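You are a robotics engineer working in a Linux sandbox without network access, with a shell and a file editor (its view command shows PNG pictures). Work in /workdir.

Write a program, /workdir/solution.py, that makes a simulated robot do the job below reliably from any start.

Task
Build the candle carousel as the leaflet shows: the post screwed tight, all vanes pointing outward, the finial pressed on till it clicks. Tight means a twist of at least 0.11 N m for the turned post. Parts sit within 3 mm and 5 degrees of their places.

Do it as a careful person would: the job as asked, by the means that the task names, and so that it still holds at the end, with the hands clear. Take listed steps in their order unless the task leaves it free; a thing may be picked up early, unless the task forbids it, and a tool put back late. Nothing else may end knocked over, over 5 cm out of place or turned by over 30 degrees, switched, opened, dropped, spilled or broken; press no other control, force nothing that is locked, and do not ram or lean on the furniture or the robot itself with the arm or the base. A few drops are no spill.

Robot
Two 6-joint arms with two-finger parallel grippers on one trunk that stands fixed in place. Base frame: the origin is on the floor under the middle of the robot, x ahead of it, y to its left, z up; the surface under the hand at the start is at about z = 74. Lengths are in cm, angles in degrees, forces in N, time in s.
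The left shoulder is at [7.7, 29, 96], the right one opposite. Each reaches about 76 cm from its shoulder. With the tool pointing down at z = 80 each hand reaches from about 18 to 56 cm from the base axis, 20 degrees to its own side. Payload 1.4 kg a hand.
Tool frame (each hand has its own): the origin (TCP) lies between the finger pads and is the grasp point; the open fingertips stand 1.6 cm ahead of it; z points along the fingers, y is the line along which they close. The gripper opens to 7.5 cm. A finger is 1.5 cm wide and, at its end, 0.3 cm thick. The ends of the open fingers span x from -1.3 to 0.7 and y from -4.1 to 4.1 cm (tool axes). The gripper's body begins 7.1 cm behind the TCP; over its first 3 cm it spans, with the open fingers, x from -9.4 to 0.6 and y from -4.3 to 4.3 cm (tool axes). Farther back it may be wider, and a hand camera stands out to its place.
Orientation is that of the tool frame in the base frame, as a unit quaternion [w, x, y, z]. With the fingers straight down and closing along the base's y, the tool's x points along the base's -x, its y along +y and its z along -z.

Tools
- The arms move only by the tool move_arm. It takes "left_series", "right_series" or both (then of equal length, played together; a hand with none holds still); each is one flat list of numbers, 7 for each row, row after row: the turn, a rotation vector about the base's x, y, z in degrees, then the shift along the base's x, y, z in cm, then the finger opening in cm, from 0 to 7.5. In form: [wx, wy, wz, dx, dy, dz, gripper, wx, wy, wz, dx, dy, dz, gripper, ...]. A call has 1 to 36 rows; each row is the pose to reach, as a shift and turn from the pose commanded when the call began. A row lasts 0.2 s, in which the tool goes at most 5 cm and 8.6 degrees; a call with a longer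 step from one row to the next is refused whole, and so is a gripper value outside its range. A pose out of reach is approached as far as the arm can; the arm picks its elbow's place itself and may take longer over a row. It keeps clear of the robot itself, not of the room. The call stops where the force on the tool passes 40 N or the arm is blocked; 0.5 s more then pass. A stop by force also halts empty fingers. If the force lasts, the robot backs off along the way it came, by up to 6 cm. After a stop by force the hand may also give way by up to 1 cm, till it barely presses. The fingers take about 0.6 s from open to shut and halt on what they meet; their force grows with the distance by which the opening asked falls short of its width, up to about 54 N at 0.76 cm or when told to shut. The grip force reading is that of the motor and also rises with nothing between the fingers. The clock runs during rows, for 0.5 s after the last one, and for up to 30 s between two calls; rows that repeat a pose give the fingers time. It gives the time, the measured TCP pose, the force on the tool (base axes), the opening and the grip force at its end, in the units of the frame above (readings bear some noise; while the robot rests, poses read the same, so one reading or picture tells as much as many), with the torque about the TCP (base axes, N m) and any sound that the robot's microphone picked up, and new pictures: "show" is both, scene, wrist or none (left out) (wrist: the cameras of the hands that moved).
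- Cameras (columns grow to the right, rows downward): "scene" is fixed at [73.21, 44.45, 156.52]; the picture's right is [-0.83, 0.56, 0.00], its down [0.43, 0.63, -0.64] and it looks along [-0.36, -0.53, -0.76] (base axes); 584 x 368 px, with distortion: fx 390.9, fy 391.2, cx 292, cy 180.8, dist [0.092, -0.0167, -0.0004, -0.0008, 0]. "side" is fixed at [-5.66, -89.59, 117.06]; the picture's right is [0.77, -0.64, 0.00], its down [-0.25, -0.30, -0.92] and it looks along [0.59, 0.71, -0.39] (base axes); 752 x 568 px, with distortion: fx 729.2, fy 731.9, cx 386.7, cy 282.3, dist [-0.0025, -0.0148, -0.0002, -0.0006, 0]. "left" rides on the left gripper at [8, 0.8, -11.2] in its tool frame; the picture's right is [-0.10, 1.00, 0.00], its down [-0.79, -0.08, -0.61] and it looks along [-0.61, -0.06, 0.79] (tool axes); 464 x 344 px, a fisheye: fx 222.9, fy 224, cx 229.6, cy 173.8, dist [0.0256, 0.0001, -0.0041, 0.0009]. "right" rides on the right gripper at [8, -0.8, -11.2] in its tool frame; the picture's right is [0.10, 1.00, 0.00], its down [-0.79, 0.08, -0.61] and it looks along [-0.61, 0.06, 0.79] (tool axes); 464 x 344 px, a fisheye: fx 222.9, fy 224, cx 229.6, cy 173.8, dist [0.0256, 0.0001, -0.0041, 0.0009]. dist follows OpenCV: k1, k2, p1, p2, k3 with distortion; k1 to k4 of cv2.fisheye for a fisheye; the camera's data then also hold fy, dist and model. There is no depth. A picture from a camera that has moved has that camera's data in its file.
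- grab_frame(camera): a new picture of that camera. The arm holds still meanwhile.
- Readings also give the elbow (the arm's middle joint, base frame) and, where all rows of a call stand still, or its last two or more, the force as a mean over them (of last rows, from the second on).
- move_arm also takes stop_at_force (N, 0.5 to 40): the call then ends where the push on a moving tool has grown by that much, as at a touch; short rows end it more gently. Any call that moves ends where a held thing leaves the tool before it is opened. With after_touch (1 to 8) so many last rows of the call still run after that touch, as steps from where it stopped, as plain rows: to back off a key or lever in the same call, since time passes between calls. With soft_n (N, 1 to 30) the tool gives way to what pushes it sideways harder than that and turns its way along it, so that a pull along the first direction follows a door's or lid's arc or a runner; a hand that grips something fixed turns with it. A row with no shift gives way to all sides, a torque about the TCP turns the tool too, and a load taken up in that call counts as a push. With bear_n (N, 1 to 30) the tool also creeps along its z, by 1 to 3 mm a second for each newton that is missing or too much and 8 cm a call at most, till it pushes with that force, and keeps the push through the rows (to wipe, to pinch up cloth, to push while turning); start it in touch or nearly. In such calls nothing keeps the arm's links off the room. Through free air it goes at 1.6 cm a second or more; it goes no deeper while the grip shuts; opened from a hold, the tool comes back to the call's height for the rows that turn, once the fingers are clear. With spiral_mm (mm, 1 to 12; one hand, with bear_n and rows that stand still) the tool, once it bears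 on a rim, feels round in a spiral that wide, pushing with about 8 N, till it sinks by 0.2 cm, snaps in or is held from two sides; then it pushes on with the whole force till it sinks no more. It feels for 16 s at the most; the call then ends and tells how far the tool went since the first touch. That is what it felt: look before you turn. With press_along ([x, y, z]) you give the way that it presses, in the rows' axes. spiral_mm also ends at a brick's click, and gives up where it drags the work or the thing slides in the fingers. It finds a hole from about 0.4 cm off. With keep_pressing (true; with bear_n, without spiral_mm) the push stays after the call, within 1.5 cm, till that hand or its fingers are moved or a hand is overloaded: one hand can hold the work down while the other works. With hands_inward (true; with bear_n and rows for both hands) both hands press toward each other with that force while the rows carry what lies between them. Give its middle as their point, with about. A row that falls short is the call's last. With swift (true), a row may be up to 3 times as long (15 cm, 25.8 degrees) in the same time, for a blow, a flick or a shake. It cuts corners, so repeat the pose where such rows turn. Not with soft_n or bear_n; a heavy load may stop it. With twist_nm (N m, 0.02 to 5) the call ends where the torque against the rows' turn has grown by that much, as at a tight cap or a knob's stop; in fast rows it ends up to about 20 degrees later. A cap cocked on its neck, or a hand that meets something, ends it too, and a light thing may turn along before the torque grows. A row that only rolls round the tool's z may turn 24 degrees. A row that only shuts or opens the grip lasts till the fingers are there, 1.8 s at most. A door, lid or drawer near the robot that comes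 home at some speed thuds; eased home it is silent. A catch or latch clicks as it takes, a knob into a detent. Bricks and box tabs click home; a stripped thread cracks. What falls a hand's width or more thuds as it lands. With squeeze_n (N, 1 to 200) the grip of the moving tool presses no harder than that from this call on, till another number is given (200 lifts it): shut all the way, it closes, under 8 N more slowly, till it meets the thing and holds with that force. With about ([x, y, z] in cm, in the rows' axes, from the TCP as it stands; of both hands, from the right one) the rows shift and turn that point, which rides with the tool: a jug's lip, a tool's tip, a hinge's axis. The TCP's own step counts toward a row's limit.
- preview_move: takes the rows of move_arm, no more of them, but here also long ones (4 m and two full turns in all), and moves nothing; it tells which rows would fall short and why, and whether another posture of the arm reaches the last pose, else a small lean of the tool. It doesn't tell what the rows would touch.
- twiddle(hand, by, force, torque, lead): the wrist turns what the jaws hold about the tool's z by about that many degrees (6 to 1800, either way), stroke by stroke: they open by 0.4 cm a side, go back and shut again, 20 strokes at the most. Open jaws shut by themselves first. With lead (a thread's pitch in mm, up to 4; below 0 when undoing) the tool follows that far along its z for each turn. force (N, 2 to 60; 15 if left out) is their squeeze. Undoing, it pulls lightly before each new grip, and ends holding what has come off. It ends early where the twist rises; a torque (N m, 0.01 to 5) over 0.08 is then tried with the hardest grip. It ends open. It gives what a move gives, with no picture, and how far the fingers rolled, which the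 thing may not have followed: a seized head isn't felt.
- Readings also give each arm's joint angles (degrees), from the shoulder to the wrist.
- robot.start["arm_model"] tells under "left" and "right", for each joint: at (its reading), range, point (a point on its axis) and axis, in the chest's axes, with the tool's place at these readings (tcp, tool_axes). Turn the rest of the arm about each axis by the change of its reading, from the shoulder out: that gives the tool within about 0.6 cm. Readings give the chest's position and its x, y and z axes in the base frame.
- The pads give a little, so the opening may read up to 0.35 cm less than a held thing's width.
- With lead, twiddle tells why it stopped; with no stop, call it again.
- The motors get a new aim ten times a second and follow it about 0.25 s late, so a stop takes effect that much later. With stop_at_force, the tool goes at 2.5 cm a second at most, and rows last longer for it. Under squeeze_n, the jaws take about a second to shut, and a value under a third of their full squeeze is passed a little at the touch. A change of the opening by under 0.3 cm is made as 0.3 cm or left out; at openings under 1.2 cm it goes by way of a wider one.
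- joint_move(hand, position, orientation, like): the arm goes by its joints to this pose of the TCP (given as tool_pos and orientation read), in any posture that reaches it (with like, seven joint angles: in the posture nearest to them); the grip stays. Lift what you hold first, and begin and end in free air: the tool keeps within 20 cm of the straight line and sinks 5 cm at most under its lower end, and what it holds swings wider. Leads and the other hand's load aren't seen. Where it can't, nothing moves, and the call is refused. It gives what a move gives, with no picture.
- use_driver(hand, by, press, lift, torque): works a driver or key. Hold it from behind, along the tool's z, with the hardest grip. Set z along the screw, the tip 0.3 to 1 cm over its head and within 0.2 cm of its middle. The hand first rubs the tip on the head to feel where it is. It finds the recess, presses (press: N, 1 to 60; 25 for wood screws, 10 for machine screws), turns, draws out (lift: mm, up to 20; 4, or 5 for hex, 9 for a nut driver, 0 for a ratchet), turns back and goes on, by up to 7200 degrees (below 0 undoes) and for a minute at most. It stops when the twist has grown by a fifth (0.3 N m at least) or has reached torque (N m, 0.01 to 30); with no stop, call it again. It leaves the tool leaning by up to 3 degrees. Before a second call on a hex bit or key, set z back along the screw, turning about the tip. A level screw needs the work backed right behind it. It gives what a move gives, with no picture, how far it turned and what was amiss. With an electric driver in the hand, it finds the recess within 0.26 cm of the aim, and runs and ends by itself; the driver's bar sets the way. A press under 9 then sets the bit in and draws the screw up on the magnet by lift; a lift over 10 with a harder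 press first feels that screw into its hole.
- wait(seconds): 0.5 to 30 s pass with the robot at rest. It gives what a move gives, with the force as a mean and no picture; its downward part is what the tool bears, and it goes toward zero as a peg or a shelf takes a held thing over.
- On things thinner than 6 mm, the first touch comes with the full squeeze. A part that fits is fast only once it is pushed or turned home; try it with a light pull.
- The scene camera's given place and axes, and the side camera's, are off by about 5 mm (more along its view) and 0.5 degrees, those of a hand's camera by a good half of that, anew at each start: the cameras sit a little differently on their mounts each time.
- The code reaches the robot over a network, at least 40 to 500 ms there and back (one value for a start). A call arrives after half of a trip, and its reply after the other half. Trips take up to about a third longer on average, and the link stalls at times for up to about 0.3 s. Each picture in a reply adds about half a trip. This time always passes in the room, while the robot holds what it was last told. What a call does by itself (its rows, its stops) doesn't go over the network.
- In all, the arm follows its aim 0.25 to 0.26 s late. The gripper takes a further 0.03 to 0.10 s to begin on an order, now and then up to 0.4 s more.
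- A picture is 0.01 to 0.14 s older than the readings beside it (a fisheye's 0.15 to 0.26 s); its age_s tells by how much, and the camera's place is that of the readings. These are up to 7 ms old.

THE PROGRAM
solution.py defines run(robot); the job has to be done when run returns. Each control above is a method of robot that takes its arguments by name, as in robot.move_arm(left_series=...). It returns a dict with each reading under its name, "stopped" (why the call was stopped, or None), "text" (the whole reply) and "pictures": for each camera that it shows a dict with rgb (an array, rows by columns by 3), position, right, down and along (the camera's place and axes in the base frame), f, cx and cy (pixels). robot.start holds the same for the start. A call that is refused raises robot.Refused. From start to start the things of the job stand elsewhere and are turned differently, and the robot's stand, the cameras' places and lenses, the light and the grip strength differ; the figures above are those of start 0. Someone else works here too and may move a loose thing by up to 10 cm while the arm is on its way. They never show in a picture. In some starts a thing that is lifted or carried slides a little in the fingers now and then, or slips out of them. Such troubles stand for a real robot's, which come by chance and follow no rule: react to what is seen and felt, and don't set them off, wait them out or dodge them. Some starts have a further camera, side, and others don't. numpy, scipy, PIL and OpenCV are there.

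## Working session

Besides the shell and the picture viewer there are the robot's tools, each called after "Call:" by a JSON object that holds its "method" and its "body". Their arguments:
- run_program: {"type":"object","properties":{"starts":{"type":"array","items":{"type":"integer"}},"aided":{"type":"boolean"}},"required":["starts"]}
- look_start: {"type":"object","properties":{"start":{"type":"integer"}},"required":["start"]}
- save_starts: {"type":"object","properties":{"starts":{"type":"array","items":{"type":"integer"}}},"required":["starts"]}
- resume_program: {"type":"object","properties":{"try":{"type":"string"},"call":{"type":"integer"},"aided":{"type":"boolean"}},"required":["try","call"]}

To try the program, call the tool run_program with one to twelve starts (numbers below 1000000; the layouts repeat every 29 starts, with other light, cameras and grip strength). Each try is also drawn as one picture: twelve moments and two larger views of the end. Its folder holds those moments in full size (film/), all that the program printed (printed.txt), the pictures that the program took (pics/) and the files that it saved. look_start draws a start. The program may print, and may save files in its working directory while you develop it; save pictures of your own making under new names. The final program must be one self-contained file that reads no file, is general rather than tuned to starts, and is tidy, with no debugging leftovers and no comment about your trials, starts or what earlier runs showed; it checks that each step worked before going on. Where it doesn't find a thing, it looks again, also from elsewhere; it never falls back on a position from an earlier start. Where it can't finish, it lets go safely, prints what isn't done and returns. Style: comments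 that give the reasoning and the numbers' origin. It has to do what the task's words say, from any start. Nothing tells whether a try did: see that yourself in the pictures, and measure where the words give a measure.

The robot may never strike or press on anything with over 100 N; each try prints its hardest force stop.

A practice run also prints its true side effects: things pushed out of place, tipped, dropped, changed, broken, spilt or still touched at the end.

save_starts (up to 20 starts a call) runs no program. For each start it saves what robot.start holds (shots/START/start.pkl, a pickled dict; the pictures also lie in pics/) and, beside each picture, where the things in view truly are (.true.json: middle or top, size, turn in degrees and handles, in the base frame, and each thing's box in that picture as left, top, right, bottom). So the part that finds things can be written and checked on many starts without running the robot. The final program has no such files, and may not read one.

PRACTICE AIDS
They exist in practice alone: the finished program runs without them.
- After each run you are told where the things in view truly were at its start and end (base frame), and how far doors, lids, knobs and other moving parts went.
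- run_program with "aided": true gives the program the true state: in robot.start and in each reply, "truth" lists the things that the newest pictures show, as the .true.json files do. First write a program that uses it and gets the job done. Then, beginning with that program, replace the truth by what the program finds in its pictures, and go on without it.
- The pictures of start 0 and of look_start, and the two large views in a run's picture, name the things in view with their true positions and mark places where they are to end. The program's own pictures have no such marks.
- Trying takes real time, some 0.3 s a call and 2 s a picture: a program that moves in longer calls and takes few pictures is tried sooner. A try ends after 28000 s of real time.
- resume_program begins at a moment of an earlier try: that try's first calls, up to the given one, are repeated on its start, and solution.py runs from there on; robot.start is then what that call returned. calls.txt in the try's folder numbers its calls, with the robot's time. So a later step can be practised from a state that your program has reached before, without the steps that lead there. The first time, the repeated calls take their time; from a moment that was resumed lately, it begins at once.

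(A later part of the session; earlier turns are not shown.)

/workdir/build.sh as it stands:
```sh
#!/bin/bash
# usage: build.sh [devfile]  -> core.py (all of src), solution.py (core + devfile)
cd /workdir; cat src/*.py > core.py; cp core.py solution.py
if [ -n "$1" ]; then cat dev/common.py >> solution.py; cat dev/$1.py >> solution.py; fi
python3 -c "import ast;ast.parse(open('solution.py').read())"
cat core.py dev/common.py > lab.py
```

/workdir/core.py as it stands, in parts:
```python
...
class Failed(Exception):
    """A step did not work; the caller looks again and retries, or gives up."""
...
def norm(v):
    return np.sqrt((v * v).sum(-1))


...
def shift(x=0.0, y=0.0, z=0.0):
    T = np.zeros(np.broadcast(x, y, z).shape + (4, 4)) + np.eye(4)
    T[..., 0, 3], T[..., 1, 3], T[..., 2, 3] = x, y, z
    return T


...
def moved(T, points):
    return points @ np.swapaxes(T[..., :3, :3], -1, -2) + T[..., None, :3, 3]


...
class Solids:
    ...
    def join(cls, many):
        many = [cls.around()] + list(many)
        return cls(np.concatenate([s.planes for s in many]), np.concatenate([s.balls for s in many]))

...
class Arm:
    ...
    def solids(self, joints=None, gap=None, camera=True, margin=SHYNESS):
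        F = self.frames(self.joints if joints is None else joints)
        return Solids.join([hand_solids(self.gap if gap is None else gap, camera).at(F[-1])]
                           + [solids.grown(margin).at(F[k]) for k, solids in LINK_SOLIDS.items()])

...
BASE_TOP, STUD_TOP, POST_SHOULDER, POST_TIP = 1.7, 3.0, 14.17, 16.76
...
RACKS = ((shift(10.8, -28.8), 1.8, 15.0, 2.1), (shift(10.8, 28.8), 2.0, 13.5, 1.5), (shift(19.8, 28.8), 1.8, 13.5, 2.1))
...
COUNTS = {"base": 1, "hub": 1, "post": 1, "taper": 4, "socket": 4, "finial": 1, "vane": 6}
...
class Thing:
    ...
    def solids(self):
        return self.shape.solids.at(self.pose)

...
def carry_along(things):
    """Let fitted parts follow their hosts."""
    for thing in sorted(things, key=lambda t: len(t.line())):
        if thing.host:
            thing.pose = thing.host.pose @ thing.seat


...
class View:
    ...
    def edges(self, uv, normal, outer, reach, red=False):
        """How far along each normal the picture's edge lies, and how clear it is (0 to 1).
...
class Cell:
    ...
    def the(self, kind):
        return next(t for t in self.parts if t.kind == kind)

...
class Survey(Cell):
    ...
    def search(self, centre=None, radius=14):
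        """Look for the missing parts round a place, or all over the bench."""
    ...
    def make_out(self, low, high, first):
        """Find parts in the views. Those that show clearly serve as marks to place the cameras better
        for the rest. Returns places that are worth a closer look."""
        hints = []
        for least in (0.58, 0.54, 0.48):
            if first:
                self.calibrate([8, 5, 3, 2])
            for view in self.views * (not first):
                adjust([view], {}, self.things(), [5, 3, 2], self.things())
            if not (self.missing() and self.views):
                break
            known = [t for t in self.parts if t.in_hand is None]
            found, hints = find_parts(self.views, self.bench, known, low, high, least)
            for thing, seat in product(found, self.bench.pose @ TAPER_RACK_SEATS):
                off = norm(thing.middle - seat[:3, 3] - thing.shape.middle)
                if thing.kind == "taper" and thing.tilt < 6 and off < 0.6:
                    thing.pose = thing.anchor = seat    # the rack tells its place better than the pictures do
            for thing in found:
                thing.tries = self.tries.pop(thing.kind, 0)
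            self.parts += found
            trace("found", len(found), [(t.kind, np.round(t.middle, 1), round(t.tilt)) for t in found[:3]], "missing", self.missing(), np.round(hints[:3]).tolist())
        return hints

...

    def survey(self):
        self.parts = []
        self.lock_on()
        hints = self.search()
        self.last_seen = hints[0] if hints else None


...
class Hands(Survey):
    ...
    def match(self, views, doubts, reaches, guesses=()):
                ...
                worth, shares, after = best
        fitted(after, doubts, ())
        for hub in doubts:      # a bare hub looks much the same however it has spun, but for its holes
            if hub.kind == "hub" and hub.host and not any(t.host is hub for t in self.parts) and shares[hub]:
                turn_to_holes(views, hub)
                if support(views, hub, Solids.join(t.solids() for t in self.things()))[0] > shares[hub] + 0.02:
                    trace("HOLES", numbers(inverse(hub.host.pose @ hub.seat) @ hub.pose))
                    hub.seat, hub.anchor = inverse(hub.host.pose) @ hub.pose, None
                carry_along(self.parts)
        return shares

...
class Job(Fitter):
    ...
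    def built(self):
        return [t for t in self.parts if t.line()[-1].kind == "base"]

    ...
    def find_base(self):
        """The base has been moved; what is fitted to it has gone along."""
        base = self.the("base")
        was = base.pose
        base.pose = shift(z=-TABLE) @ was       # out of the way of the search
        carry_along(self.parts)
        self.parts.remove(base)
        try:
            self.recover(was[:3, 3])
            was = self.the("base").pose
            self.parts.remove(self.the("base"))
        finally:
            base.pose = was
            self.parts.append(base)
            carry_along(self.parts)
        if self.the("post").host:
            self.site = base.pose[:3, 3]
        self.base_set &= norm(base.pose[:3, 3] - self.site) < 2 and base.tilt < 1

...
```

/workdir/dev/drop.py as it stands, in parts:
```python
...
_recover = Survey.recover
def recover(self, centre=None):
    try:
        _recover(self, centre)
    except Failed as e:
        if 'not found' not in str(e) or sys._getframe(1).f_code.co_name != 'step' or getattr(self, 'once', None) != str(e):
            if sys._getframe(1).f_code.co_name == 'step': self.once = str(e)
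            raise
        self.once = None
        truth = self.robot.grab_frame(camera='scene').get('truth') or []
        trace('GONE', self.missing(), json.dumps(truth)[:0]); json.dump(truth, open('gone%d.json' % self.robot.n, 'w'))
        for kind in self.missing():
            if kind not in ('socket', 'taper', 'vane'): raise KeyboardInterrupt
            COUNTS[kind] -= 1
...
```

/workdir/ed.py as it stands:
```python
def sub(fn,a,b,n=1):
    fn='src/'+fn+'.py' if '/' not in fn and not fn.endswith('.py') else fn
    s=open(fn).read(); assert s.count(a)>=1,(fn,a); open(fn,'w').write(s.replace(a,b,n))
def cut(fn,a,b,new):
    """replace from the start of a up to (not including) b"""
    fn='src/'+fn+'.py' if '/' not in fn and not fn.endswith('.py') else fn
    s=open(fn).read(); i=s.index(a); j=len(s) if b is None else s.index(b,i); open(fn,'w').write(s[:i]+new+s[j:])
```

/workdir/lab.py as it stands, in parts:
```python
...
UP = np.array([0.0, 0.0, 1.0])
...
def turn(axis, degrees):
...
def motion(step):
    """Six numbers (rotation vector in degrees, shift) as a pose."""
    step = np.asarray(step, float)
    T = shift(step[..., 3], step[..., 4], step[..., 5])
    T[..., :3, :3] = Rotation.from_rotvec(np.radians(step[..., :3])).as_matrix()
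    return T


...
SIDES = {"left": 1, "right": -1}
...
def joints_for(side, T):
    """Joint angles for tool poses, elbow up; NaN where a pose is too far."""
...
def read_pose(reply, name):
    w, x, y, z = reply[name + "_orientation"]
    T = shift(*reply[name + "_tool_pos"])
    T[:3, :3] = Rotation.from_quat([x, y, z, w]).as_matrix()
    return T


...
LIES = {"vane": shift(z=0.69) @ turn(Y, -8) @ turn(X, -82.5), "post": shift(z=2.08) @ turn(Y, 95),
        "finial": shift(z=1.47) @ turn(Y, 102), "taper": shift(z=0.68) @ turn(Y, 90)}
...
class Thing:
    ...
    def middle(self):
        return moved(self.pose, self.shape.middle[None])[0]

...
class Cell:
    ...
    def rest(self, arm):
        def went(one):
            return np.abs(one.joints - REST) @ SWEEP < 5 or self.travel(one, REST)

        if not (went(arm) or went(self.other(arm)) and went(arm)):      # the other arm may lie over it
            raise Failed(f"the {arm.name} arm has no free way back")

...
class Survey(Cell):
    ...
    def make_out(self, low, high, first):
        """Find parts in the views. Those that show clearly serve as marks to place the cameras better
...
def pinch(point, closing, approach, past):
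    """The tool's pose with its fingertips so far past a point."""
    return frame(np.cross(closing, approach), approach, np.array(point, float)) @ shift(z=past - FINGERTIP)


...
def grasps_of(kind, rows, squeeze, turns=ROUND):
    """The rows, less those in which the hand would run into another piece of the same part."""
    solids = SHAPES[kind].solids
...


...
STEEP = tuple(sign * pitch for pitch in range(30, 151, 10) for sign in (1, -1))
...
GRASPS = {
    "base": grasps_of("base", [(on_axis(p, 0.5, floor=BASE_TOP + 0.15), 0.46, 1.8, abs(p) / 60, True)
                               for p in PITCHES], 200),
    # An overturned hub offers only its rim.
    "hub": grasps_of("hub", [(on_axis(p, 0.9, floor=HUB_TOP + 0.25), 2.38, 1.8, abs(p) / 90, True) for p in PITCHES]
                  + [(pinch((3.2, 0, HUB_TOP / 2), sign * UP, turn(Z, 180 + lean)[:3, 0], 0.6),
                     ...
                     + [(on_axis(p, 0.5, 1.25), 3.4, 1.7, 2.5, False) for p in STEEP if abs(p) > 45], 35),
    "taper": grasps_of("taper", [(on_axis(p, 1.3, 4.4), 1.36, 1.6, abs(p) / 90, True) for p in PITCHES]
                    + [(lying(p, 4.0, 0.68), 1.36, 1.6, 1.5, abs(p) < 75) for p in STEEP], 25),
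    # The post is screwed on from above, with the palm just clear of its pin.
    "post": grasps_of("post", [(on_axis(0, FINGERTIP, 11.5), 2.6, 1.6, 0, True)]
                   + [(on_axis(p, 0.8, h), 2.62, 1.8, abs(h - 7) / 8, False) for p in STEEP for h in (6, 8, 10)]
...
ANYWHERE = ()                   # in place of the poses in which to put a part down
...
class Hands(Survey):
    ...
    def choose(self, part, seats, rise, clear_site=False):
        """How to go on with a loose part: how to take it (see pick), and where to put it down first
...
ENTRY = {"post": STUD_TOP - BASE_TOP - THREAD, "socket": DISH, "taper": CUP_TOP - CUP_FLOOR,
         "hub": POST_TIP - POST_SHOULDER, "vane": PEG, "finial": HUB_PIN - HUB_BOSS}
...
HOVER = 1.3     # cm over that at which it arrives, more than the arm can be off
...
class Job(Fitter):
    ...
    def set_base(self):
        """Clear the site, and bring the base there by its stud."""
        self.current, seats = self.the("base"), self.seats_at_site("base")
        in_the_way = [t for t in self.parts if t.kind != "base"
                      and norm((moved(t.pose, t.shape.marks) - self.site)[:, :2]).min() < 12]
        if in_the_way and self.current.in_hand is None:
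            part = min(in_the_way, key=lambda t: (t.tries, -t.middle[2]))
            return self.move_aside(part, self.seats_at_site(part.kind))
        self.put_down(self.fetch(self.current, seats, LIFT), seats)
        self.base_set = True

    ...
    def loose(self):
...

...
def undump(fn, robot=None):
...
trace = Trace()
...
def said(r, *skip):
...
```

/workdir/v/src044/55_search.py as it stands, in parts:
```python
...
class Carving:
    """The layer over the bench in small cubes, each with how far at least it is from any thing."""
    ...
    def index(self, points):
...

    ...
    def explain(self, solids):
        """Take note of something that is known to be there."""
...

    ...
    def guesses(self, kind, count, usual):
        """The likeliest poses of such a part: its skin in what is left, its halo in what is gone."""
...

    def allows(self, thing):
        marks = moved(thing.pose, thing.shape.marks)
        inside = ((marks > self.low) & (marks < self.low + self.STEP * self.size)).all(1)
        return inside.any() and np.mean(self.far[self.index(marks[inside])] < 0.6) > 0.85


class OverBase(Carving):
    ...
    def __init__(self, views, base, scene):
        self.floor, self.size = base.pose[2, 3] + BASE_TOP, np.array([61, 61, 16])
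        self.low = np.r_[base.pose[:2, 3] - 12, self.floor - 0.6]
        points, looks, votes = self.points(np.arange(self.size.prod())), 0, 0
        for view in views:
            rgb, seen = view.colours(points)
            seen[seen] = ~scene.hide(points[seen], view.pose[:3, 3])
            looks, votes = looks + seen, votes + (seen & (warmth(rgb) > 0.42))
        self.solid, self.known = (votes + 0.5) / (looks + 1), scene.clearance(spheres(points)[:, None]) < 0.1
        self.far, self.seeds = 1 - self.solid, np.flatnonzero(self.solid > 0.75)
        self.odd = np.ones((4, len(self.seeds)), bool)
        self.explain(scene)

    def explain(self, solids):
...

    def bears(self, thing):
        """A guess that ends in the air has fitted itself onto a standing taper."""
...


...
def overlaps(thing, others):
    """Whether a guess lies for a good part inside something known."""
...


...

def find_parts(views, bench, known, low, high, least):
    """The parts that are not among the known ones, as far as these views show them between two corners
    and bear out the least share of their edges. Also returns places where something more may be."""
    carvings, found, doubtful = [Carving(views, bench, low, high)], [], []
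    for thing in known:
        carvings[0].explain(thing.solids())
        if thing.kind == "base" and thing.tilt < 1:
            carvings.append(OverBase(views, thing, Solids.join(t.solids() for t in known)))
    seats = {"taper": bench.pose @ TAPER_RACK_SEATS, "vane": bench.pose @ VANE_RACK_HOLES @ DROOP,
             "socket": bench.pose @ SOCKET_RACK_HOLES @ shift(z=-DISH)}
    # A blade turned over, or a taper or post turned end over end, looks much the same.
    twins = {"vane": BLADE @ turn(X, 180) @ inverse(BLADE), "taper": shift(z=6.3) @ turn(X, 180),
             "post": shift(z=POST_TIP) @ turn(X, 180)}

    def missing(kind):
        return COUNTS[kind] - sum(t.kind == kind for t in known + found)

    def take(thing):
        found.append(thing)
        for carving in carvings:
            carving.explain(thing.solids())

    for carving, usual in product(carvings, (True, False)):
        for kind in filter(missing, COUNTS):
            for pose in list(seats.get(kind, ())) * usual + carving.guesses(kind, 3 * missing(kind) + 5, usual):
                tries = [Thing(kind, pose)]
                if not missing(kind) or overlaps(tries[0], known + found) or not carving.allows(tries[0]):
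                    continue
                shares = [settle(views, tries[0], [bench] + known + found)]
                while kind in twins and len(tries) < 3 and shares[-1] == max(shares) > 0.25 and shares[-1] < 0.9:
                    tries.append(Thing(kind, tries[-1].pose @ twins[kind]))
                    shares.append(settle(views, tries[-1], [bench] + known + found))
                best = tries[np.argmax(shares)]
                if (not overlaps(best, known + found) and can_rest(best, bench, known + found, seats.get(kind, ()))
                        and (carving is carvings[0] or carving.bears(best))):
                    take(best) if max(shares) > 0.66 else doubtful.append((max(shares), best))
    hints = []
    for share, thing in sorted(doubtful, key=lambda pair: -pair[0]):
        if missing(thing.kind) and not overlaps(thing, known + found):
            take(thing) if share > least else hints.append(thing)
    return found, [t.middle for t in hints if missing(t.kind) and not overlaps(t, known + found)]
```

View /workdir/runs/046_start233/film.png

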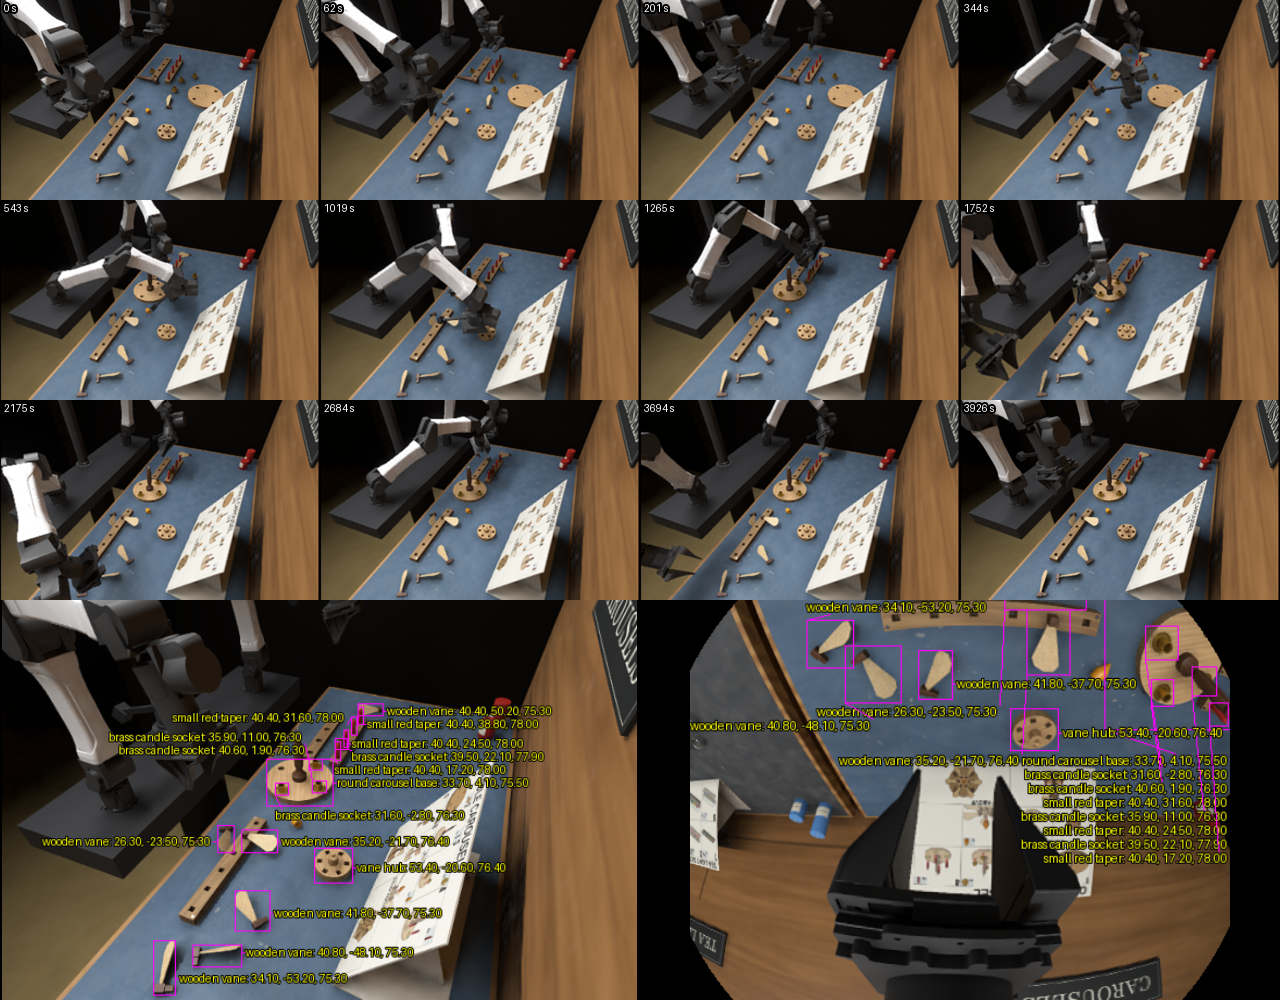

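```bash
cd /workdir; export OMP_NUM_THREADS=1; cat > /tmp/e.py <<'E'
import sys; sys.path.insert(0,'/workdir')
from ed import *
cut('55_search','''    def allows(self, thing):''','''        points, looks, votes =''','''    def covers(self, point):
        return (point > self.low).all() and (point < self.low + self.STEP * self.size).all()

    def allows(self, thing):
        """Whether little of a thing lies where the pictures show nothing."""
        marks = moved(thing.pose, thing.shape.marks)
        return np.mean([self.far[self.index(mark)] < 0.6 for mark in marks if self.covers(mark)]) > 0.85


class OverWood(Carving):
    """The layer over the base or a rack, where no mat shows. Their wood has a warmth of 0.2 to 0.35;
    wax, brass and the finial's paint have 0.5 to 0.75."""
    KINDS = ("taper", "socket", "finial")

    def __init__(self, views, top, half_sizes, scene):
        self.floor, self.low = top[2], top - (*half_sizes, 0.6)
        self.size = np.r_[2 * half_sizes / self.STEP + 1, 16].astype(int)
''')
cut('55_search','''def find_parts(''','''    seats = {"taper"''','''def find_parts(views, bench, known, low, high, least):
    """The parts that are not among the known ones, as far as these views show them between two corners
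    and bear out the least share of their edges. Also returns those known ones that have gone, as when
    something fell on them, and places where something more may be."""
    over_mat, found, doubtful = Carving(views, bench, low, high), [], []
    gone = [t for t in known if t.kind != "base" and not t.host and over_mat.covers(t.middle) and not over_mat.allows(t)]
    known = [t for t in known if t not in gone]
    for thing in known:
        over_mat.explain(thing.solids())
''')
cut('55_search','''    def take(thing):''','''                    continue
                shares =''','''    def layers():
        yield over_mat
        tops = [(t.pose @ shift(z=BASE_TOP), 9.5, 9.5) for t in known if t.kind == "base" and t.tilt < 1]
        for T, *half in tops + [(bench.pose @ T @ shift(z=height), x, y) for T, x, y, height in RACKS]:
            half = np.add(half, 2.5)
            if any(map(missing, OverWood.KINDS)) and (np.abs(T[:2, 3] - (low + high) / 2) < half + (high - low) / 2).all():
                yield OverWood(views, T[:3, 3], half, Solids.join(t.solids() for t in [bench] + known + found))

    for carving, usual in ((layer, usual) for layer in layers() for usual in (True, False)):
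        for kind in filter(missing, COUNTS):
            for pose in list(seats.get(kind, ())) * (usual and carving is over_mat) + carving.guesses(kind, 3 * missing(kind) + 5, usual):
                tries = [Thing(kind, pose)]
                if (not missing(kind) or not carving.covers(tries[0].middle) or not carving.allows(tries[0])
                        or overlaps(tries[0], known + found)):
''')
cut('55_search','''                        and (carving is carvings[0]''',None,'''                        and (carving is over_mat or carving.bears(best))):
                    if max(shares) > 0.66:
                        found.append(best)
                        carving.explain(best.solids())
                    else:
                        doubtful.append((max(shares), best))
    hints = []
    for share, thing in sorted(doubtful, key=lambda pair: -pair[0]):
        if missing(thing.kind) and not overlaps(thing, known + found):
            (found if share > least else hints).append(thing)
    return found, gone, [t.middle for t in hints if missing(t.kind) and not overlaps(t, known + found)]
''')
sub('55_search','''            for pose in list(seats.get(kind, ())) * (usual and carving is over_mat) + carving.guesses(kind, 3 * missing(kind) + 5, usual):
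''','''            in_racks = list(seats.get(kind, ())) * (usual and carving is over_mat)
            for pose in in_racks + carving.guesses(kind, 3 * missing(kind) + 5, usual):
''')
sub('70_survey','found, hints = find_parts','found, gone, hints = find_parts')
sub('70_survey','            self.parts += found\n','            self.parts = [t for t in self.parts if t not in gone] + found\n')
sub('70_survey','trace("found", len(found),','trace("found", len(found), "gone", [(t.kind, np.round(t.middle)) for t in gone],')
cut('70_survey','''    def recover(self''','''    def survey''','''    def recover(self, centre=None, kinds=COUNTS):
        """Find whatever is missing of these kinds: near where it was, then anywhere, then where
        something seemed to be."""
        places = [] if centre is None else [centre]
        for _ in range(6):
            if set(kinds).isdisjoint(self.missing()):
                return
            if places:
                centre = places.pop(0)
                places = [place for place in places if norm(place - centre) > 8]
                self.search(centre)
            else:
                places = self.search()[:4]
        if not set(kinds).isdisjoint(self.missing()):
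            raise Failed("not found: " + ", ".join(self.missing()))

''')
cut('90_job','''        try:
            self.recover(was[:3, 3])''','''            carry_along(self.parts)
        if self.the("post").host''','''        try:
            self.recover(was[:3, 3], ["base"])
        finally:
            base.pose = next((t.pose for t in self.parts if t.kind == "base"), was)
            self.parts = [t for t in self.parts if t.kind != "base"] + [base]
''')
sub('90_job','''        if self.the("post").host:
            self.site''','''        if len(self.built()) > 1:
            self.site''')
sub('dev/drop.py','def recover(self, centre=None):','def recover(self, centre=None, kinds=COUNTS):'); sub('dev/drop.py','_recover(self, centre)','_recover(self, centre, kinds)')
E
python3 /tmp/e.py; ./build.sh drop; sed -n '/^class OverWood/,/^def tells_of/p' src/55_search.py; cat t10.py; grep -n 'self.the("post")\|self.the("hub")\|self.the("finial")' src/*.py | cut -c1-170
```

```text
class OverWood(Carving):
    """The layer over the base or a rack, where no mat shows. Their wood has a warmth of 0.2 to 0.35;
    wax, brass and the finial's paint have 0.5 to 0.75."""
    KINDS = ("taper", "socket", "finial")

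    def __init__(self, views, top, half_sizes, scene):
        self.floor, self.low = top[2], top - (*half_sizes, 0.6)
        self.size = np.r_[2 * half_sizes / self.STEP + 1, 16].astype(int)
        points, looks, votes = self.points(np.arange(self.size.prod())), 0, 0
        for view in views:
            rgb, seen = view.colours(points)
            seen[seen] = ~scene.hide(points[seen], view.pose[:3, 3])
            looks, votes = looks + seen, votes + (seen & (warmth(rgb) > 0.42))
        self.solid, self.known = (votes + 0.5) / (looks + 1), scene.clearance(spheres(points)[:, None]) < 0.1
        self.far, self.seeds = 1 - self.solid, np.flatnonzero(self.solid > 0.75)
        self.odd = np.ones((4, len(self.seeds)), bool)
        self.explain(scene)

    def explain(self, solids):
        self.odd &= solids.clearance(spheres(self.points(self.seeds))[:, None]) > 0.45

    def bears(self, thing):
        """A guess that ends in the air has fitted itself onto a standing taper."""
        return abs(moved(thing.pose, thing.shape.marks)[:, 2].min() - self.floor) < 0.45


def tells_of(ray):
from lab import *
import truth,glob
def kind_of(n): return 'base' if 'base' in n else 'hub' if 'hub' in n else 'taper' if 'taper' in n else 'socket' if 'socket' in n else 'vane' if 'vane' in n else None
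def compare(c,s):
    th=truth.things(s%29); out=[]; off=None
    tp=[t for t in c.parts if t.kind=='taper']
    off=np.mean([t['centre'] for t in th if 'taper' in t['name']],0)[:2]-c.bench.pose[:2,3]-(19.8,28.8)
    for t in c.parts:
        cand=[o for o in th if kind_of(o['name'])==t.kind]
        txt=f"{t.kind[:3]}{getattr(t,'share',0):.2f}"
        if cand:
            o=min(cand,key=lambda o:norm(np.array(o['centre'][:2])-off-t.middle[:2])); d=norm(np.array(o['centre'][:2])-off-t.middle[:2])
            if d>1.3 or abs(o['tilt']-t.tilt)>5: txt+=f"!d{d:.1f}t{t.tilt:.0f}/{o['tilt']}"
        else: txt+=f"t{t.tilt:.0f}"
        if '!' in txt or t.kind=='post' or getattr(t,'share',0)<.58: out.append(txt)
    for o in th:
        if not any(t.kind==kind_of(o['name']) and norm(np.array(o['centre'][:2])-off-t.middle[:2])<1.6 for t in c.parts): out.append('MISSING '+o['name']+str(o['centre']))
    return ' '.join(out)
if __name__=='__main__':
  for s in map(int,sys.argv[1:]):
    c=undump(sorted(glob.glob(f'runs/*_start{s}/survey.pkl'))[-1]); t0=time.time(); b=c.bench.pose[:2,3]
    c.parts=[]; c.bench.leaflet=find_leaflet(c.views[:8],c.bench)
    for v in c.views: v.slip=np.zeros(6)
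    c.calibrate([8,5,3,2])
    import lab; lab.trace.__class__.__call__=lambda *a:None
    h=c.make_out(b+(-9,-64),b+(55,64),True)
    print(s,len(c.parts),'t',round(time.time()-t0),compare(c,s),np.round(h[:3]).tolist() if c.missing() else '',flush=True)
    dump(c,f'v/det{s}.pkl')
src/87_turn.py:39:        hub, steps = self.the("hub"), np.arange(-12, 12)
src/90_job.py:48:        eyes = [arm for arm in self.arms if self.viewpoint(arm, points, known, (16, 26), self.the("post").solids())]
src/90_job.py:75:            arm = self.fetch(part, self.the("hub").pose @ ROUND @ HUB_HOLES[0], rise, self.spin_for)
src/90_job.py:253:        elif self.the("post").host and not self.post_tight:
src/90_job.py:254:            self.tighten(self.the("post"))
src/90_job.py:263:            self.current = self.the("finial")
```

```bash
cd /workdir; export OMP_NUM_THREADS=1; cp lab.py labx.py; cat > t122.py <<'E'
from labx import *
import labx,glob,re
labx.trace.__class__.__call__=lambda *a:None
fs=sorted(glob.glob('runs/047_start1*/k*.pkl'))[int(sys.argv[1])::2]
for f in fs:
    c=undump(f); n=re.findall(r'k(\d+)',f)[-1]
    if not c.views: continue
    old=sum(int(l.split()[3]) for l in open(f[:18]+'trace.txt') if l.startswith(f'[{n} ') and ' found ' in l[:24])
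    before=list(c.parts); t0=time.time(); miss=c.missing()
    h=c.make_out(*c.box,False)
    new=[t for t in c.parts if t not in before]; gone=[t for t in before if t not in c.parts]
    def d(t):
        tr=[x for x in c.truth or [] if t.kind in x['name'] and 'rack' not in x['name'] and 'centre' in x]
        return round(min([norm(np.array(x['centre'])[:2]-t.middle[:2]) for x in tr],default=-1),1)
    print(f[14:],'t',round(time.time()-t0),miss,'old',old,'new',len(new)-len(gone),'DIFF'*(old!=len(new)-len(gone)),[(t.kind,np.round(t.middle).tolist(),round(t.tilt),float(d(t))) for t in new],'GONE' *bool(gone),[(t.kind,np.round(t.middle).tolist(),float(d(t))) for t in gone],flush=True)
E
(python3 t122.py 0 > /tmp/a.txt 2>&1 & python3 t122.py 1 > /tmp/b.txt 2>&1; wait) > /dev/null 2>&1 &
grep -n "FAILURE\|DROP\|found\|GONE" runs/047_start168/trace.txt | cut -c1-190 | sed -n 1,75p
```

```text
1:[47 173s] found 17 [('base', ([50.4,  5. , 75.5]), 0), ('hub', ([ 56. , -20.3,  76.4]), 0), ('post', ([60.1, 22.9, 75.3]), 95)] missing ['socket'] [[33.0, 23.0, 76.0], [33.0, 24.0, 76.0], 
2:[47 232s] found 1 [('socket', ([32.7, 23.4, 75.6]), 0)] missing [] []
21:[76 310s] DROP vane left 12 27 [23.9  10.32  8.95]
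22:[77 311s] FAILURE Stopped('dropped 77') send < follow < travel < reach < put_down < move_aside < set_base < step < work
23:[97 343s] found 0 [] missing ['vane'] [[51.0, 12.0, 78.0], [50.0, 11.0, 78.0], [55.0, 12.0, 76.0]]
24:[97 356s] found 0 [] missing ['vane'] [[51.0, 12.0, 78.0], [52.0, 12.0, 78.0], [55.0, 11.0, 77.0]]
25:[97 364s] found 0 [] missing ['vane'] [[51.0, 12.0, 78.0], [52.0, 12.0, 77.0], [52.0, 13.0, 77.0]]
26:[126 434s] found 0 [] missing ['vane'] [[55.0, 13.0, 76.0], [52.0, 13.0, 76.0], [54.0, 13.0, 77.0]]
27:[126 456s] found 0 [] missing ['vane'] [[58.0, 17.0, 77.0], [58.0, 14.0, 77.0], [56.0, 1.0, 77.0]]
28:[126 473s] found 0 [] missing ['vane'] [[56.0, 10.0, 77.0], [58.0, 17.0, 77.0], [56.0, -0.0, 76.0]]
29:[142 511s] found 0 [] missing ['vane'] [[53.0, 10.0, 77.0], [53.0, 10.0, 78.0], [52.0, 9.0, 78.0]]
30:[142 522s] found 0 [] missing ['vane'] [[53.0, 10.0, 77.0], [53.0, 10.0, 77.0], [52.0, 10.0, 78.0]]
31:[142 536s] found 1 [('vane', ([53. ,  9.7, 77. ]), 83)] missing [] []
223:[493 1208s] DROP taper left 13 20 [11.15  8.51 13.94]
224:[494 1209s] FAILURE Stopped('dropped 494') send < follow < travel < reach < enter < fit < step < work
230:[526 1260s] found 1 [('taper', ([39. , 11.8, 77.4]), 1)] missing [] []
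238:[542 1288s] DROP taper left 6 21 [19.82 32.29 16.8 ]
239:[543 1289s] FAILURE Stopped('dropped 543') send < follow < travel < reach < enter < fit < step < work
240:[563 1317s] found 1 [('taper', ([50.4, 35.8, 74.7]), 88)] missing [] []
248:[575 1338s] DROP taper left 4 19 [22.39 25.82 22.39]
249:[576 1338s] FAILURE Stopped('dropped 576') send < follow < travel < reach < enter < fit < step < work
250:[596 1369s] found 1 [('taper', ([54.1, 30.5, 74.6]), 92)] missing [] []
258:[609 1393s] DROP taper left 9 16 [10.17  6.63 14.95]
259:[610 1394s] FAILURE Stopped('dropped 610') send < follow < travel < reach < enter < fit < step < work
265:[642 1448s] found 1 [('taper', ([38.4, 17.5, 74.7]), 92)] missing [] []
270:[645 1457s] FAILURE Failed('the taper lies otherwise than it seemed') tool < pick < fetch < fit < step < work
276:[662 1490s] FAILURE Failed('the taper lies otherwise than it seemed') tool < pick < fetch < fit < step < work
283:[690 1538s] FAILURE Lost('the taper is not where it was') pick < fetch < fit < step < work
289:[720 1594s] found 1 [('taper', ([39.7, 16.8, 74.7]), 92)] missing [] []
333:[789 1727s] DROP taper left 29 35 [ 18.61 -25.71  14.85]
334:[790 1728s] FAILURE Stopped('dropped 790') send < follow < travel < reach < put_down < fetch < fit < step < work
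335:[810 1755s] found 1 [('taper', ([ 49.9, -21.5,  74.7]), 91)] missing [] []
410:[922 2028s] DROP taper left 5 31 [11.68 44.99  5.07]
411:[923 2029s] FAILURE Stopped('dropped 923') send < follow < travel < reach < enter < fit < step < work
415:[953 2077s] found 1 [('taper', ([38.3, 47.3, 74.8]), 90)] missing [] []
420:[956 2086s] FAILURE Lost('the taper is not where it was') expect < pick < fetch < fit < step < work
424:[985 2138s] found 1 [('taper', ([40.1, 11.6, 74.8]), 92)] missing [] []
438:[1004 2171s] FAILURE Lost('the taper is not where it was') expect < pick < fetch < fit < step < work
442:[1028 2215s] found 1 [('taper', ([35. , 56.1, 74.7]), 89)] missing [] []
444:[1028 2220s] FAILURE Blocked('no way was found to take the taper') choose < fetch < fit < step < work
463:[1058 2288s] FAILURE Blocked('no way was found to take the taper') choose < fetch < fit < step < work
467:[1071 2317s] FAILURE Blocked('no way was found to take the taper') choose < fetch < fit < step < work
473:[1083 2348s] FAILURE Blocked('no way was found to take the taper') choose < fetch < fit < step < work
477:[1095 2376s] FAILURE Blocked('no way was found to take the taper') choose < fetch < fit < step < work
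481:[1107 2405s] FAILURE Blocked('no way was found to take the taper') choose < fetch < fit < step < work
485:[1119 2432s] FAILURE Blocked('no way was found to take the taper') choose < fetch < fit < step < work
486:[1121 2439s] END no way was found to take the taper cpu 365
```

```bash
cd /workdir; export OMP_NUM_THREADS=1; cat > /tmp/e.py <<'E'
import sys; sys.path.insert(0,'/workdir')
from ed import *
sub('75_grasps','''    "taper": grasps_of("taper", [''','''    # A taper that has rolled against a rack or the base offers only its ends.
    "taper": grasps_of("taper", [''')
sub('75_grasps','''1.5, abs(p) < 75) for p in STEEP], 25),''','''1.5, abs(p) < 75) for p in STEEP]
                    + [(pinch((0, 0, 3.37), sign * UP, np.eye(3)[X], 0.3) @ shift(x=across), 6.65, 0.85, 6.0, False)
                       for sign in (1, -1) for across in (0, -0.3)], 25),''')
sub('90_job','''        """Clear the site, and bring the base there by its stud."""''','''        """Clear the site and the base's top, and bring the base there by its stud."""''')
sub('90_job','''        in_the_way = [t for t in self.parts if t.kind != "base"
                      and norm((moved(t.pose, t.shape.marks) - self.site)[:, :2]).min() < 12]
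''','''        in_the_way = [t for t in self.loose() if norm((moved(t.pose, t.shape.marks) - self.site)[:, :2]).min() < 12
                      or norm((t.middle - self.current.middle)[:2]) < 8]
''')
E
python3 /tmp/e.py; ./build.sh drop; cat > t123.py <<'E'
from lab import *
c=undump('runs/047_start168/f1028.pkl'); print([t for t in undump('runs/047_start168/k1028.pkl').truth if 'taper' in t['name']][:2]); print(c.site)
G=GRASPS['taper']; print(len(G.cost),G.width[-5:])
for t in c.loose():
    if t.kind=='taper':
        seats=np.array([h.pose@s for h,s in c.places('taper')])
        try: take,rest=c.choose(t,seats,ENTRY['taper']+HOVER); print(t.middle,t.tries,take[0].name,take[1],take[3],rest if rest is None or rest is ANYWHERE else rest[0][:3,3])
        except Failed as e: print(t.middle,t.tries,e)
t=[t for t in c.loose() if t.kind=='taper'][0]; rng=np.random.default_rng(0)
c.parts=[p for p in c.parts if p.host or p is t or p.kind=='base']
for n in range(16):
    if n<8: T=shift(*c.site)@turn(Z,45*n+10)@shift(10.2,rng.uniform(-1,1),0)
    else:
        R,hx,hy,h=RACKS[n%3]; T=c.bench.pose@R@shift((hx+.7)*(1,-1)[n%2],rng.uniform(-10,10),0)
    t.pose=T@turn(Z,90)@LIES['taper']@shift(z=-3.37); t.tries=0
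    try: take,rest=c.choose(t,seats,ENTRY['taper']+HOVER); print(t.middle,take[0].name,take[1],take[3],rest if rest is None or rest is ANYWHERE else rest[0][:3,3])
    except Failed as e: print(t.middle,e)
E
python3 t123.py
```

```text
[{'name': 'small red taper', 'centre': [34.6, 9.3, 79.5], 'size': [1.4, 1.4, 6.8], 'yaw': 17.0, 'tilt': 180, 'foot_top_z': [76.1, 82.9]}, {'name': 'small red taper', 'centre': [34.5, 56.2, 74.7], 'size': [1.4, 1.4, 6.8], 'yaw': -180.0, 'tilt': 91, 'foot_top_z': [73.7, 75.6]}]
[36.44  1.6  74.  ]
43 [1.36 6.65 6.65 6.65 6.65]
[40.12 11.63 74.79] 4 left 40 0 [46.83 51.58 74.68]
[35.   56.14 74.72] 4 left 17 0 None
[46.44  3.65 74.68] no way was found to take the taper
[42.67  9.7  74.68] left 40 0 [39.79 52.47 74.68]
[35.57 11.8  74.68] left 40 -15 [39.63 52.09 74.68]
[28.64  8.24 74.68] no way was found to take the taper
[26.51 -0.79 74.68] no way was found to take the taper
[31.27 -7.23 74.68] left 40 0 [39.51 51.86 74.68]
[38.43 -8.41 74.68] no way was found to take the taper
[45.06 -3.87 74.68] right 39 0 [ 49.57 -23.45  74.68]
[48.35 33.74 74.68] left 40 0 [39.3  51.55 74.68]
[ 34.18 -15.99  74.68] no way was found to take the taper
[39.57 39.21 74.68] left 40 0 [39.79 52.44 74.68]
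[43.31 22.94 74.68] no way was found to take the taper
[ 39.18 -17.56  74.68] right 40 0 [ 46.56 -33.58  74.68]
[34.12 23.59 74.68] no way was found to take the taper
[48.36 37.46 74.68] left 40 0 [39.65 52.12 74.68]
[ 34.13 -31.17  74.68] no way was found to take the taper
```

```bash
cd /workdir; export OMP_NUM_THREADS=1; grep -n -B3 -A3 "fell short\|blocked" runs/047_start164/trace.txt | cut -c1-260 | head -50; sed -n 1,70p src/20_kinematics.py; grep -l "fell short" runs/04[0-7]_start*/{trace,printed}.txt 2>/dev/null
```

```text
586-[1367 2584s] renewed [ 64.9  87.8   5.5  41.6 105.9  58. ] [ 64.9  87.1   7.3  40.8 105.9  58.1]
587-[1367 2584s] STEP 1367 cpu 263 fitted 13
588-[1369 2588s] renewed [ 70.9  90.2   5.1  37.1 121.7 -17.1] [ 70.8  89.8   6.1  36.1 121.6 -17.2]
589:[1369 2588s] FAILURE Failed('the left arm fell short of its goal') travel < viewpoint < sweep < search < recover < recover < step < work
590:[1371 2595s] STOP [ 83.52  23.28  89.43  78.74 117.45 -78.29] [ 78.7  76.6   2.1  87.7 126.9 -70.8] stopped in row 17 (left hand): the arm was blocked; the commanded pose is now the measured one
591-[1372 2595s] renewed [ 78.7  76.6   2.1  87.7 126.9 -70.8] [ 78.7  76.4   3.2  86.8 126.9 -70.8]
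592:[1372 2595s] FAILURE Stopped('the left arm was stopped: stopped in row 17 (left hand): the arm was blocked; the commanded pose is now the measured one') send < send < follow < travel < viewpoint < sweep < inspect < step < work
593:[1373 2599s] STOP [ 74.29  29.42  68.32  76.42 114.2  -45.09] [ 73.4  66.4   2.9  87.5 119.5 -42.9] stopped in row 23 (left hand): the arm was blocked; the commanded pose is now the measured one
594-[1374 2599s] renewed [ 73.4  66.4   2.9  87.5 119.5 -42.9] [ 73.4  65.8   6.7  85.6 119.5 -42.9]
595:[1374 2599s] FAILURE Stopped('the left arm was stopped: stopped in row 23 (left hand): the arm was blocked; the commanded pose is now the measured one') send < send < follow < travel < viewpoint < sweep < inspect < step < work
596:[1375 2603s] STOP [ 71.24  -7.41 130.36  34.9  105.09 -95.02] [ 71.6  73.9   3.8  87.6 115.8 -68.6] stopped in row 28 (left hand): the arm was blocked; the commanded pose is now the measured one
597-[1376 2604s] renewed [ 71.6  73.9   3.8  87.6 115.8 -68.6] [ 71.7  73.6   6.6  86.6 115.8 -68.6]
598:[1376 2604s] FAILURE Stopped('the left arm was stopped: stopped in row 28 (left hand): the arm was blocked; the commanded pose is now the measured one') send < send < follow < travel < viewpoint < sweep < inspect < step < work
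599-[1390 2629s] inspect [('base', (0.87)), ('hub', (0.78)), ('post', (0.79)), ('taper', (0.88)), ('taper', (0.87)), ('taper', (0.93)), ('taper', (0.91)), ('socket', (0.75)), ('socket', (0.78)), ('vane', (0.83)), ('vane', (0.83)), ('socket', (0.78)), ('socket'
600-[1390 2630s] seated? vane 0.25 [-1.19 -1.65  1.51  0.26  0.01  0.04]
601-[1390 2630s] seated? vane 0.18 [-8.83  0.69 -2.66 -0.19  0.12  0.25]


# ---------------------------------------------------------------------------------------------
# The arms' build. Link lengths and joint ranges are those of robot.start["arm_model"].
# ---------------------------------------------------------------------------------------------

SIDES = {"left": 1, "right": -1}
UPPER_ARM, FOREARM, WRIST_LINK, HAND = 26.4, (24.5, 0.0, 6.0), 7.4, (16.63, 0.0, -4.4)
# The range that is planned in: room is left for the servo's offsets, and the elbow and wrist keep
# away from their stretched ends, where the tool pose no longer tells the joints apart.
PLAN_RANGE = np.array([[-80, -35, 20, -82, 14, -110], [95, 105, 148, 82, 166, 110]], float)


def links(side, q):
    """The frames of the five links and of the tool, for joint angles (..., 6)."""
    out = [shift(6, 30 * side, 96) @ turn(Z, -side * q[..., 0])]
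    out.append(out[-1] @ shift(x=2) @ turn(Y, q[..., 1]))
    out.append(out[-1] @ shift(z=UPPER_ARM) @ turn(Y, q[..., 2] - 90))
    out.append(out[-1] @ shift(*FOREARM) @ turn(Y, q[..., 3]))
    out.append(out[-1] @ shift(x=WRIST_LINK) @ turn(Z, side * (q[..., 4] - 90)))
    out.append(out[-1] @ turn(X, -side * q[..., 5]) @ (shift(*HAND) @ turn(Y, 90)))
    return out


def joints_for(side, T):
    """Joint angles for tool poses, elbow up; NaN where a pose is too far."""
    wrist = T[..., :3, 3] - HAND[0] * T[..., :3, 2] + HAND[2] * T[..., :3, 0] - [6, 30 * side, 96]
    swing = np.arctan2(wrist[..., 1], wrist[..., 0])
    M = turn(Z, -np.degrees(swing)) @ T @ turn(Y, -90)
    pitch = np.arctan2(-M[..., 2, 0], M[..., 0, 0])
    out = np.hypot(wrist[..., 0], wrist[..., 1]) - 2 - WRIST_LINK * np.cos(pitch)
    up = wrist[..., 2] + WRIST_LINK * np.sin(pitch)
    span = np.hypot(out, up)
    cosine = (UPPER_ARM ** 2 + span ** 2 - np.dot(FOREARM, FOREARM)) / (2 * UPPER_ARM * span)
    upper = np.arctan2(up, out) + np.arccos(np.where(np.abs(cosine) < 1, cosine, np.nan))
    fore = np.arctan2(FOREARM[2], FOREARM[0]) - np.arctan2(up - UPPER_ARM * np.sin(upper),
                                                           out - UPPER_ARM * np.cos(upper))
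    return np.degrees(np.stack([-side * swing, np.pi / 2 - upper, fore + upper,
                                (pitch - fore + np.pi) % (2 * np.pi) - np.pi,
                                np.pi / 2 + side * np.arcsin(np.clip(M[..., 1, 0], -1, 1)),
                                -side * np.arctan2(-M[..., 1, 2], M[..., 1, 1])], -1))


def joint_axes(side, q):
    """A point on each joint's axis, and the axis' direction; both (..., 6, 3)."""
    F = links(side, q)
    points = [f[..., :3, 3] for f in F[:5]] + [F[4][..., :3, 3]]
    axes = [-side * F[0][..., :3, 2]] + [f[..., :3, 1] for f in F[1:4]]
    axes += [side * F[4][..., :3, 2], -side * F[4][..., :3, 0]]
    return np.stack(points, -2), np.stack(axes, -2)


def weight_torques(side, q):
    """About what the arm's own weight asks of each joint, in N m. Light arms bend under it."""
    F = links(side, q)
    points, axes = joint_axes(side, q)
    out = np.zeros(np.shape(q))
    for link, newtons, centre in ((1, 14.4, (0, 0, 13)), (2, 9.6, (12, 0, 5.4)), (3, 8.5, (6.3, 0, 0.3)),
                                  (4, 5.4, (7.5, 0, 0))):
        lever = (F[link] @ np.r_[centre, 1])[..., None, :3] - points
        torque = newtons * (lever[..., 0] * axes[..., 1] - lever[..., 1] * axes[..., 0]) / 100
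        out[..., :link + 1] += torque[..., :link + 1]
    return out


def spare_range(q):
    """Degrees left to the nearest end of the planned range; below 0 for a pose out of reach."""
    return np.nan_to_num(np.minimum(q - PLAN_RANGE[0], PLAN_RANGE[1] - q).min(-1), nan=-99.0)


runs/040_start68/trace.txt
runs/044_start131/trace.txt
runs/047_start164/trace.txt
runs/040_start68/printed.txt
runs/044_start131/printed.txt
runs/047_start164/printed.txt
```

```bash
cd /workdir; export OMP_NUM_THREADS=1; sed -n 578,587p runs/047_start164/trace.txt | cut -c1-260;  grep -n -B4 -A3 "fell short" runs/044_start131/trace.txt | cut -c1-260; cat > t124.py <<'E'
from lab import *
run,lo,hi,side=sys.argv[1],int(sys.argv[2]),int(sys.argv[3]),sys.argv[4]
c=undump(f'runs/{run}/end.pkl'); prev=None
for n,k,kw,r in c.log:
    if lo<=n<=hi and k!='grab_frame':
        print(n,k,[x for x in kw],'q',r.get(side+'_joint angles'),'pos',r.get(side+'_tool_pos'),'elbow',r.get(side+'_elbow'),said(r)[:200])
        if k=='move_arm' and side+'_series' in kw and prev is not None:
            rows=np.array(kw[side+'_series']).reshape(-1,7); P=read_pose(prev,side)
            T=np.array([shift(*x[3:6])@shift(*P[:3,3])@motion(np.r_[x[:3],0,0,0])@shift(*-P[:3,3])@P for x in rows])
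            print(joints_for(SIDES[side],T)[::3].round(0))
    if 'left_tool_pos' in r: prev=r
E
python3 t124.py 047_start164 1360 1371 left
```

```text
[1340 2536s] put vane [ 38.9 -56.5  76. ] 146 0
[1342 2540s] renewed [-17.51  48.28  74.41  54.34  96.48  -1.78] [-17.41  48.32  74.37  54.28  96.48  -1.11]
[1342 2540s] DROP vane right 15 35 [ 24.62 -37.66   8.96]
[1343 2541s] FAILURE Stopped('dropped 1343') send < follow < travel < reach < put_down < fetch < fit < step < work
[1359 2565s] inspect [('base', (0.85)), ('hub', (0.74)), ('post', (0.82)), ('taper', (0.75)), ('taper', (0.92)), ('taper', (0.88)), ('taper', (0.93)), ('socket', (0.74)), ('socket', (0.8)), ('vane', (0.77)), ('vane', (0.7)), ('socket', (0.75)), ('socket', (0.7
[1359 2565s] seated? vane 0.16 [-10.14   0.27  -1.04  -0.02  -0.69   0.11]
[1359 2565s] seated? vane 0.21 [ 8.39 11.77  1.37 -0.23 -0.06 -0.06]
[1359 2565s] seated? vane 0.2 [ 0.12  2.5   0.23  0.   -0.35 -0.84]
[1367 2584s] renewed [ 64.9  87.8   5.5  41.6 105.9  58. ] [ 64.9  87.1   7.3  40.8 105.9  58.1]
[1367 2584s] STEP 1367 cpu 263 fitted 13
485-[970 2017s] STOP [ 60.99  42.23  61.15  62.8  141.94  73.31] [ 60.03  33.01  76.49  43.77 137.85  57.75] left hand out of reach, approached as far as the arm can: row 26 (row 26: the arm would meet the other arm; short by 0.2 cm and 4.0 degrees)
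486-[971 2019s] renewed [ 60.03  33.01  76.49  43.77 137.85  57.75] [ 59.93  32.91  76.52  43.95 137.87  58.33]
487-[971 2019s] FAILURE Stopped('the left arm was stopped: out of reach') send < follow < spin < spin_for < fetch < fit < step < work
488-[979 2039s] renewed [ 14.02  29.9  114.82 -25.09  26.44  54.68] [ 14.22  29.17 114.42 -25.87  24.82  55.13]
489:[979 2039s] FAILURE Failed('the left arm fell short of its goal') travel < viewpoint < sweep < inspect < step < work
490-[991 2076s] guessed vane 0.18 600 748
491-[991 2077s] inspect [('base', (0.86)), ('taper', (0.89)), ('taper', (0.86)), ('taper', (0.85)), ('taper', (0.83)), ('socket', (0.71)), ('socket', (0.75)), ('socket', (0.73)), ('vane', (0.78)), ('post', (0.73)), ('hub', (0.7)), ('socket', (0.77)), ('vane', 
492-[991 2077s] STEP 991 cpu 164 fitted 15
1360 move_arm ['right_series'] q [25.3, 69.6, 0.0, 45.9, 81.7, 46.1, 93.2] pos [42.1, -3.27, 84.42] elbow [30.19, 18.59, 105.21] 
1361 move_arm ['right_series'] q [25.3, 69.6, 0.0, 45.8, 81.8, 46.1, 93.2] pos [42.09, -3.28, 84.4] elbow [30.19, 18.59, 105.21] 
1363 move_arm ['right_series'] q [25.3, 69.7, 0.0, 45.8, 81.8, 46.1, 93.2] pos [42.08, -3.3, 84.37] elbow [30.19, 18.59, 105.21] 
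1365 move_arm ['left_series'] q [56.7, 81.1, 0.0, 6.4, 37.9, 103.6, 58.6] pos [45.19, -29.11, 91.15] elbow [21.41, 6.5, 100.1] 
[[ 24.  68.  43.  83.  44.  94.]
 [ 21.  66.  32.  84.  36.  99.]
 [ 16.  nan  nan  nan  27. 108.]
 [ 20.  nan  nan  nan  34. 102.]
 [ 24.  nan  nan  nan  44.  95.]
 [ 28.  nan  nan  nan  53.  88.]
 [ 32.  nan  nan  nan  62.  82.]
 [ 35.  nan  nan  nan  72.  75.]
 [ 39.  nan  nan  nan  81.  69.]
 [ 45.  nan  nan  nan  94.  61.]
 [ 49.  nan  nan  nan 101.  57.]
 [ 53.  nan  nan  nan 102.  56.]]
1366 move_arm ['left_series'] q [64.9, 87.8, 0.0, 5.5, 41.6, 105.9, 58.0] pos [36.03, -31.93, 82.67] elbow [17.99, 4.32, 97.0] 
[[ 58.  74.  23.  30. 104.  58.]
 [ 63.  76.  30.  27. 105.  58.]
 [ 65.  76.  32.  26. 106.  58.]]
1367 joint_move ['hand', 'position', 'orientation', 'like'] q [64.9, 87.1, 0.0, 7.3, 40.8, 105.9, 58.1] pos [36.08, -31.91, 82.48] elbow [18.0, 4.29, 97.28] 
1368 move_arm ['left_series'] q [70.9, 90.2, 0.0, 5.1, 37.1, 121.7, -17.1] pos [36.83, -29.09, 82.41] elbow [15.3, 3.21, 95.9] 
[[ 65.  nan  nan  nan 106.  58.]
 [ 65.  nan  nan  nan 106.  58.]
 [ 65.  78.  16.  43. 106.  58.]
 [ 66.  80.  20.  37. 110.  42.]
 [ 68.  80.  21.  34. 113.  27.]
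 [ 69.  81.  22.  31. 116.  13.]
 [ 70.  81.  23.  28. 119.   0.]
 [ 71.  81.  25.  24. 122. -15.]
 [ 71.  81.  25.  24. 123. -18.]]
1369 joint_move ['hand', 'position', 'orientation', 'like'] q [70.8, 89.8, 0.0, 6.1, 36.1, 121.6, -17.2] pos [37.03, -29.2, 82.49] elbow [15.3, 3.2, 96.1] 
1370 move_arm ['left_series'] q [76.7, 63.4, 0.0, 2.0, 87.5, 120.0, -43.8] pos [28.57, -17.9, 103.95] elbow [11.9, 5.1, 107.81] 
[[ 70.  82.  19.  29. 120. -14.]
 [ 69.  nan  nan  nan 117.  -1.]
 [ 68.  nan  nan  nan 114.  13.]
 [ 67.  78.  18.  35. 111.  28.]
 [ 68.  70.  18.  37. 115.  17.]
 [ 69.  64.  19.  37. 118.   4.]
 [ 70.  57.  19.  37. 121. -10.]
 [ 72.  51.  25.  39. 121. -21.]
 [ 73.  48.  32.  43. 120. -27.]
 [ 74.  45.  38.  47. 119. -33.]
 [ 75.  42.  45.  51. 119. -39.]
 [ 76.  40.  52.  55. 119. -45.]]
1371 move_arm ['left_series'] q [78.7, 76.6, 0.0, 2.1, 87.7, 126.9, -70.8] pos [29.48, -19.79, 94.79] elbow [11.4, 2.91, 102.11] stopped in row 17 (left hand): the arm was blocked; the commanded pose is now the measured one
[[ 77.  49.  32.  74. 120. -46.]
 [ 78.  43.  46.  75. 120. -52.]
 [ 80.  38.  57.  77. 120. -58.]
 [ 81.  34.  66.  79. 120. -64.]
 [ 82.  29.  77.  83. 120. -72.]
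 [ 83.  27.  80.  84. 119. -74.]]
```

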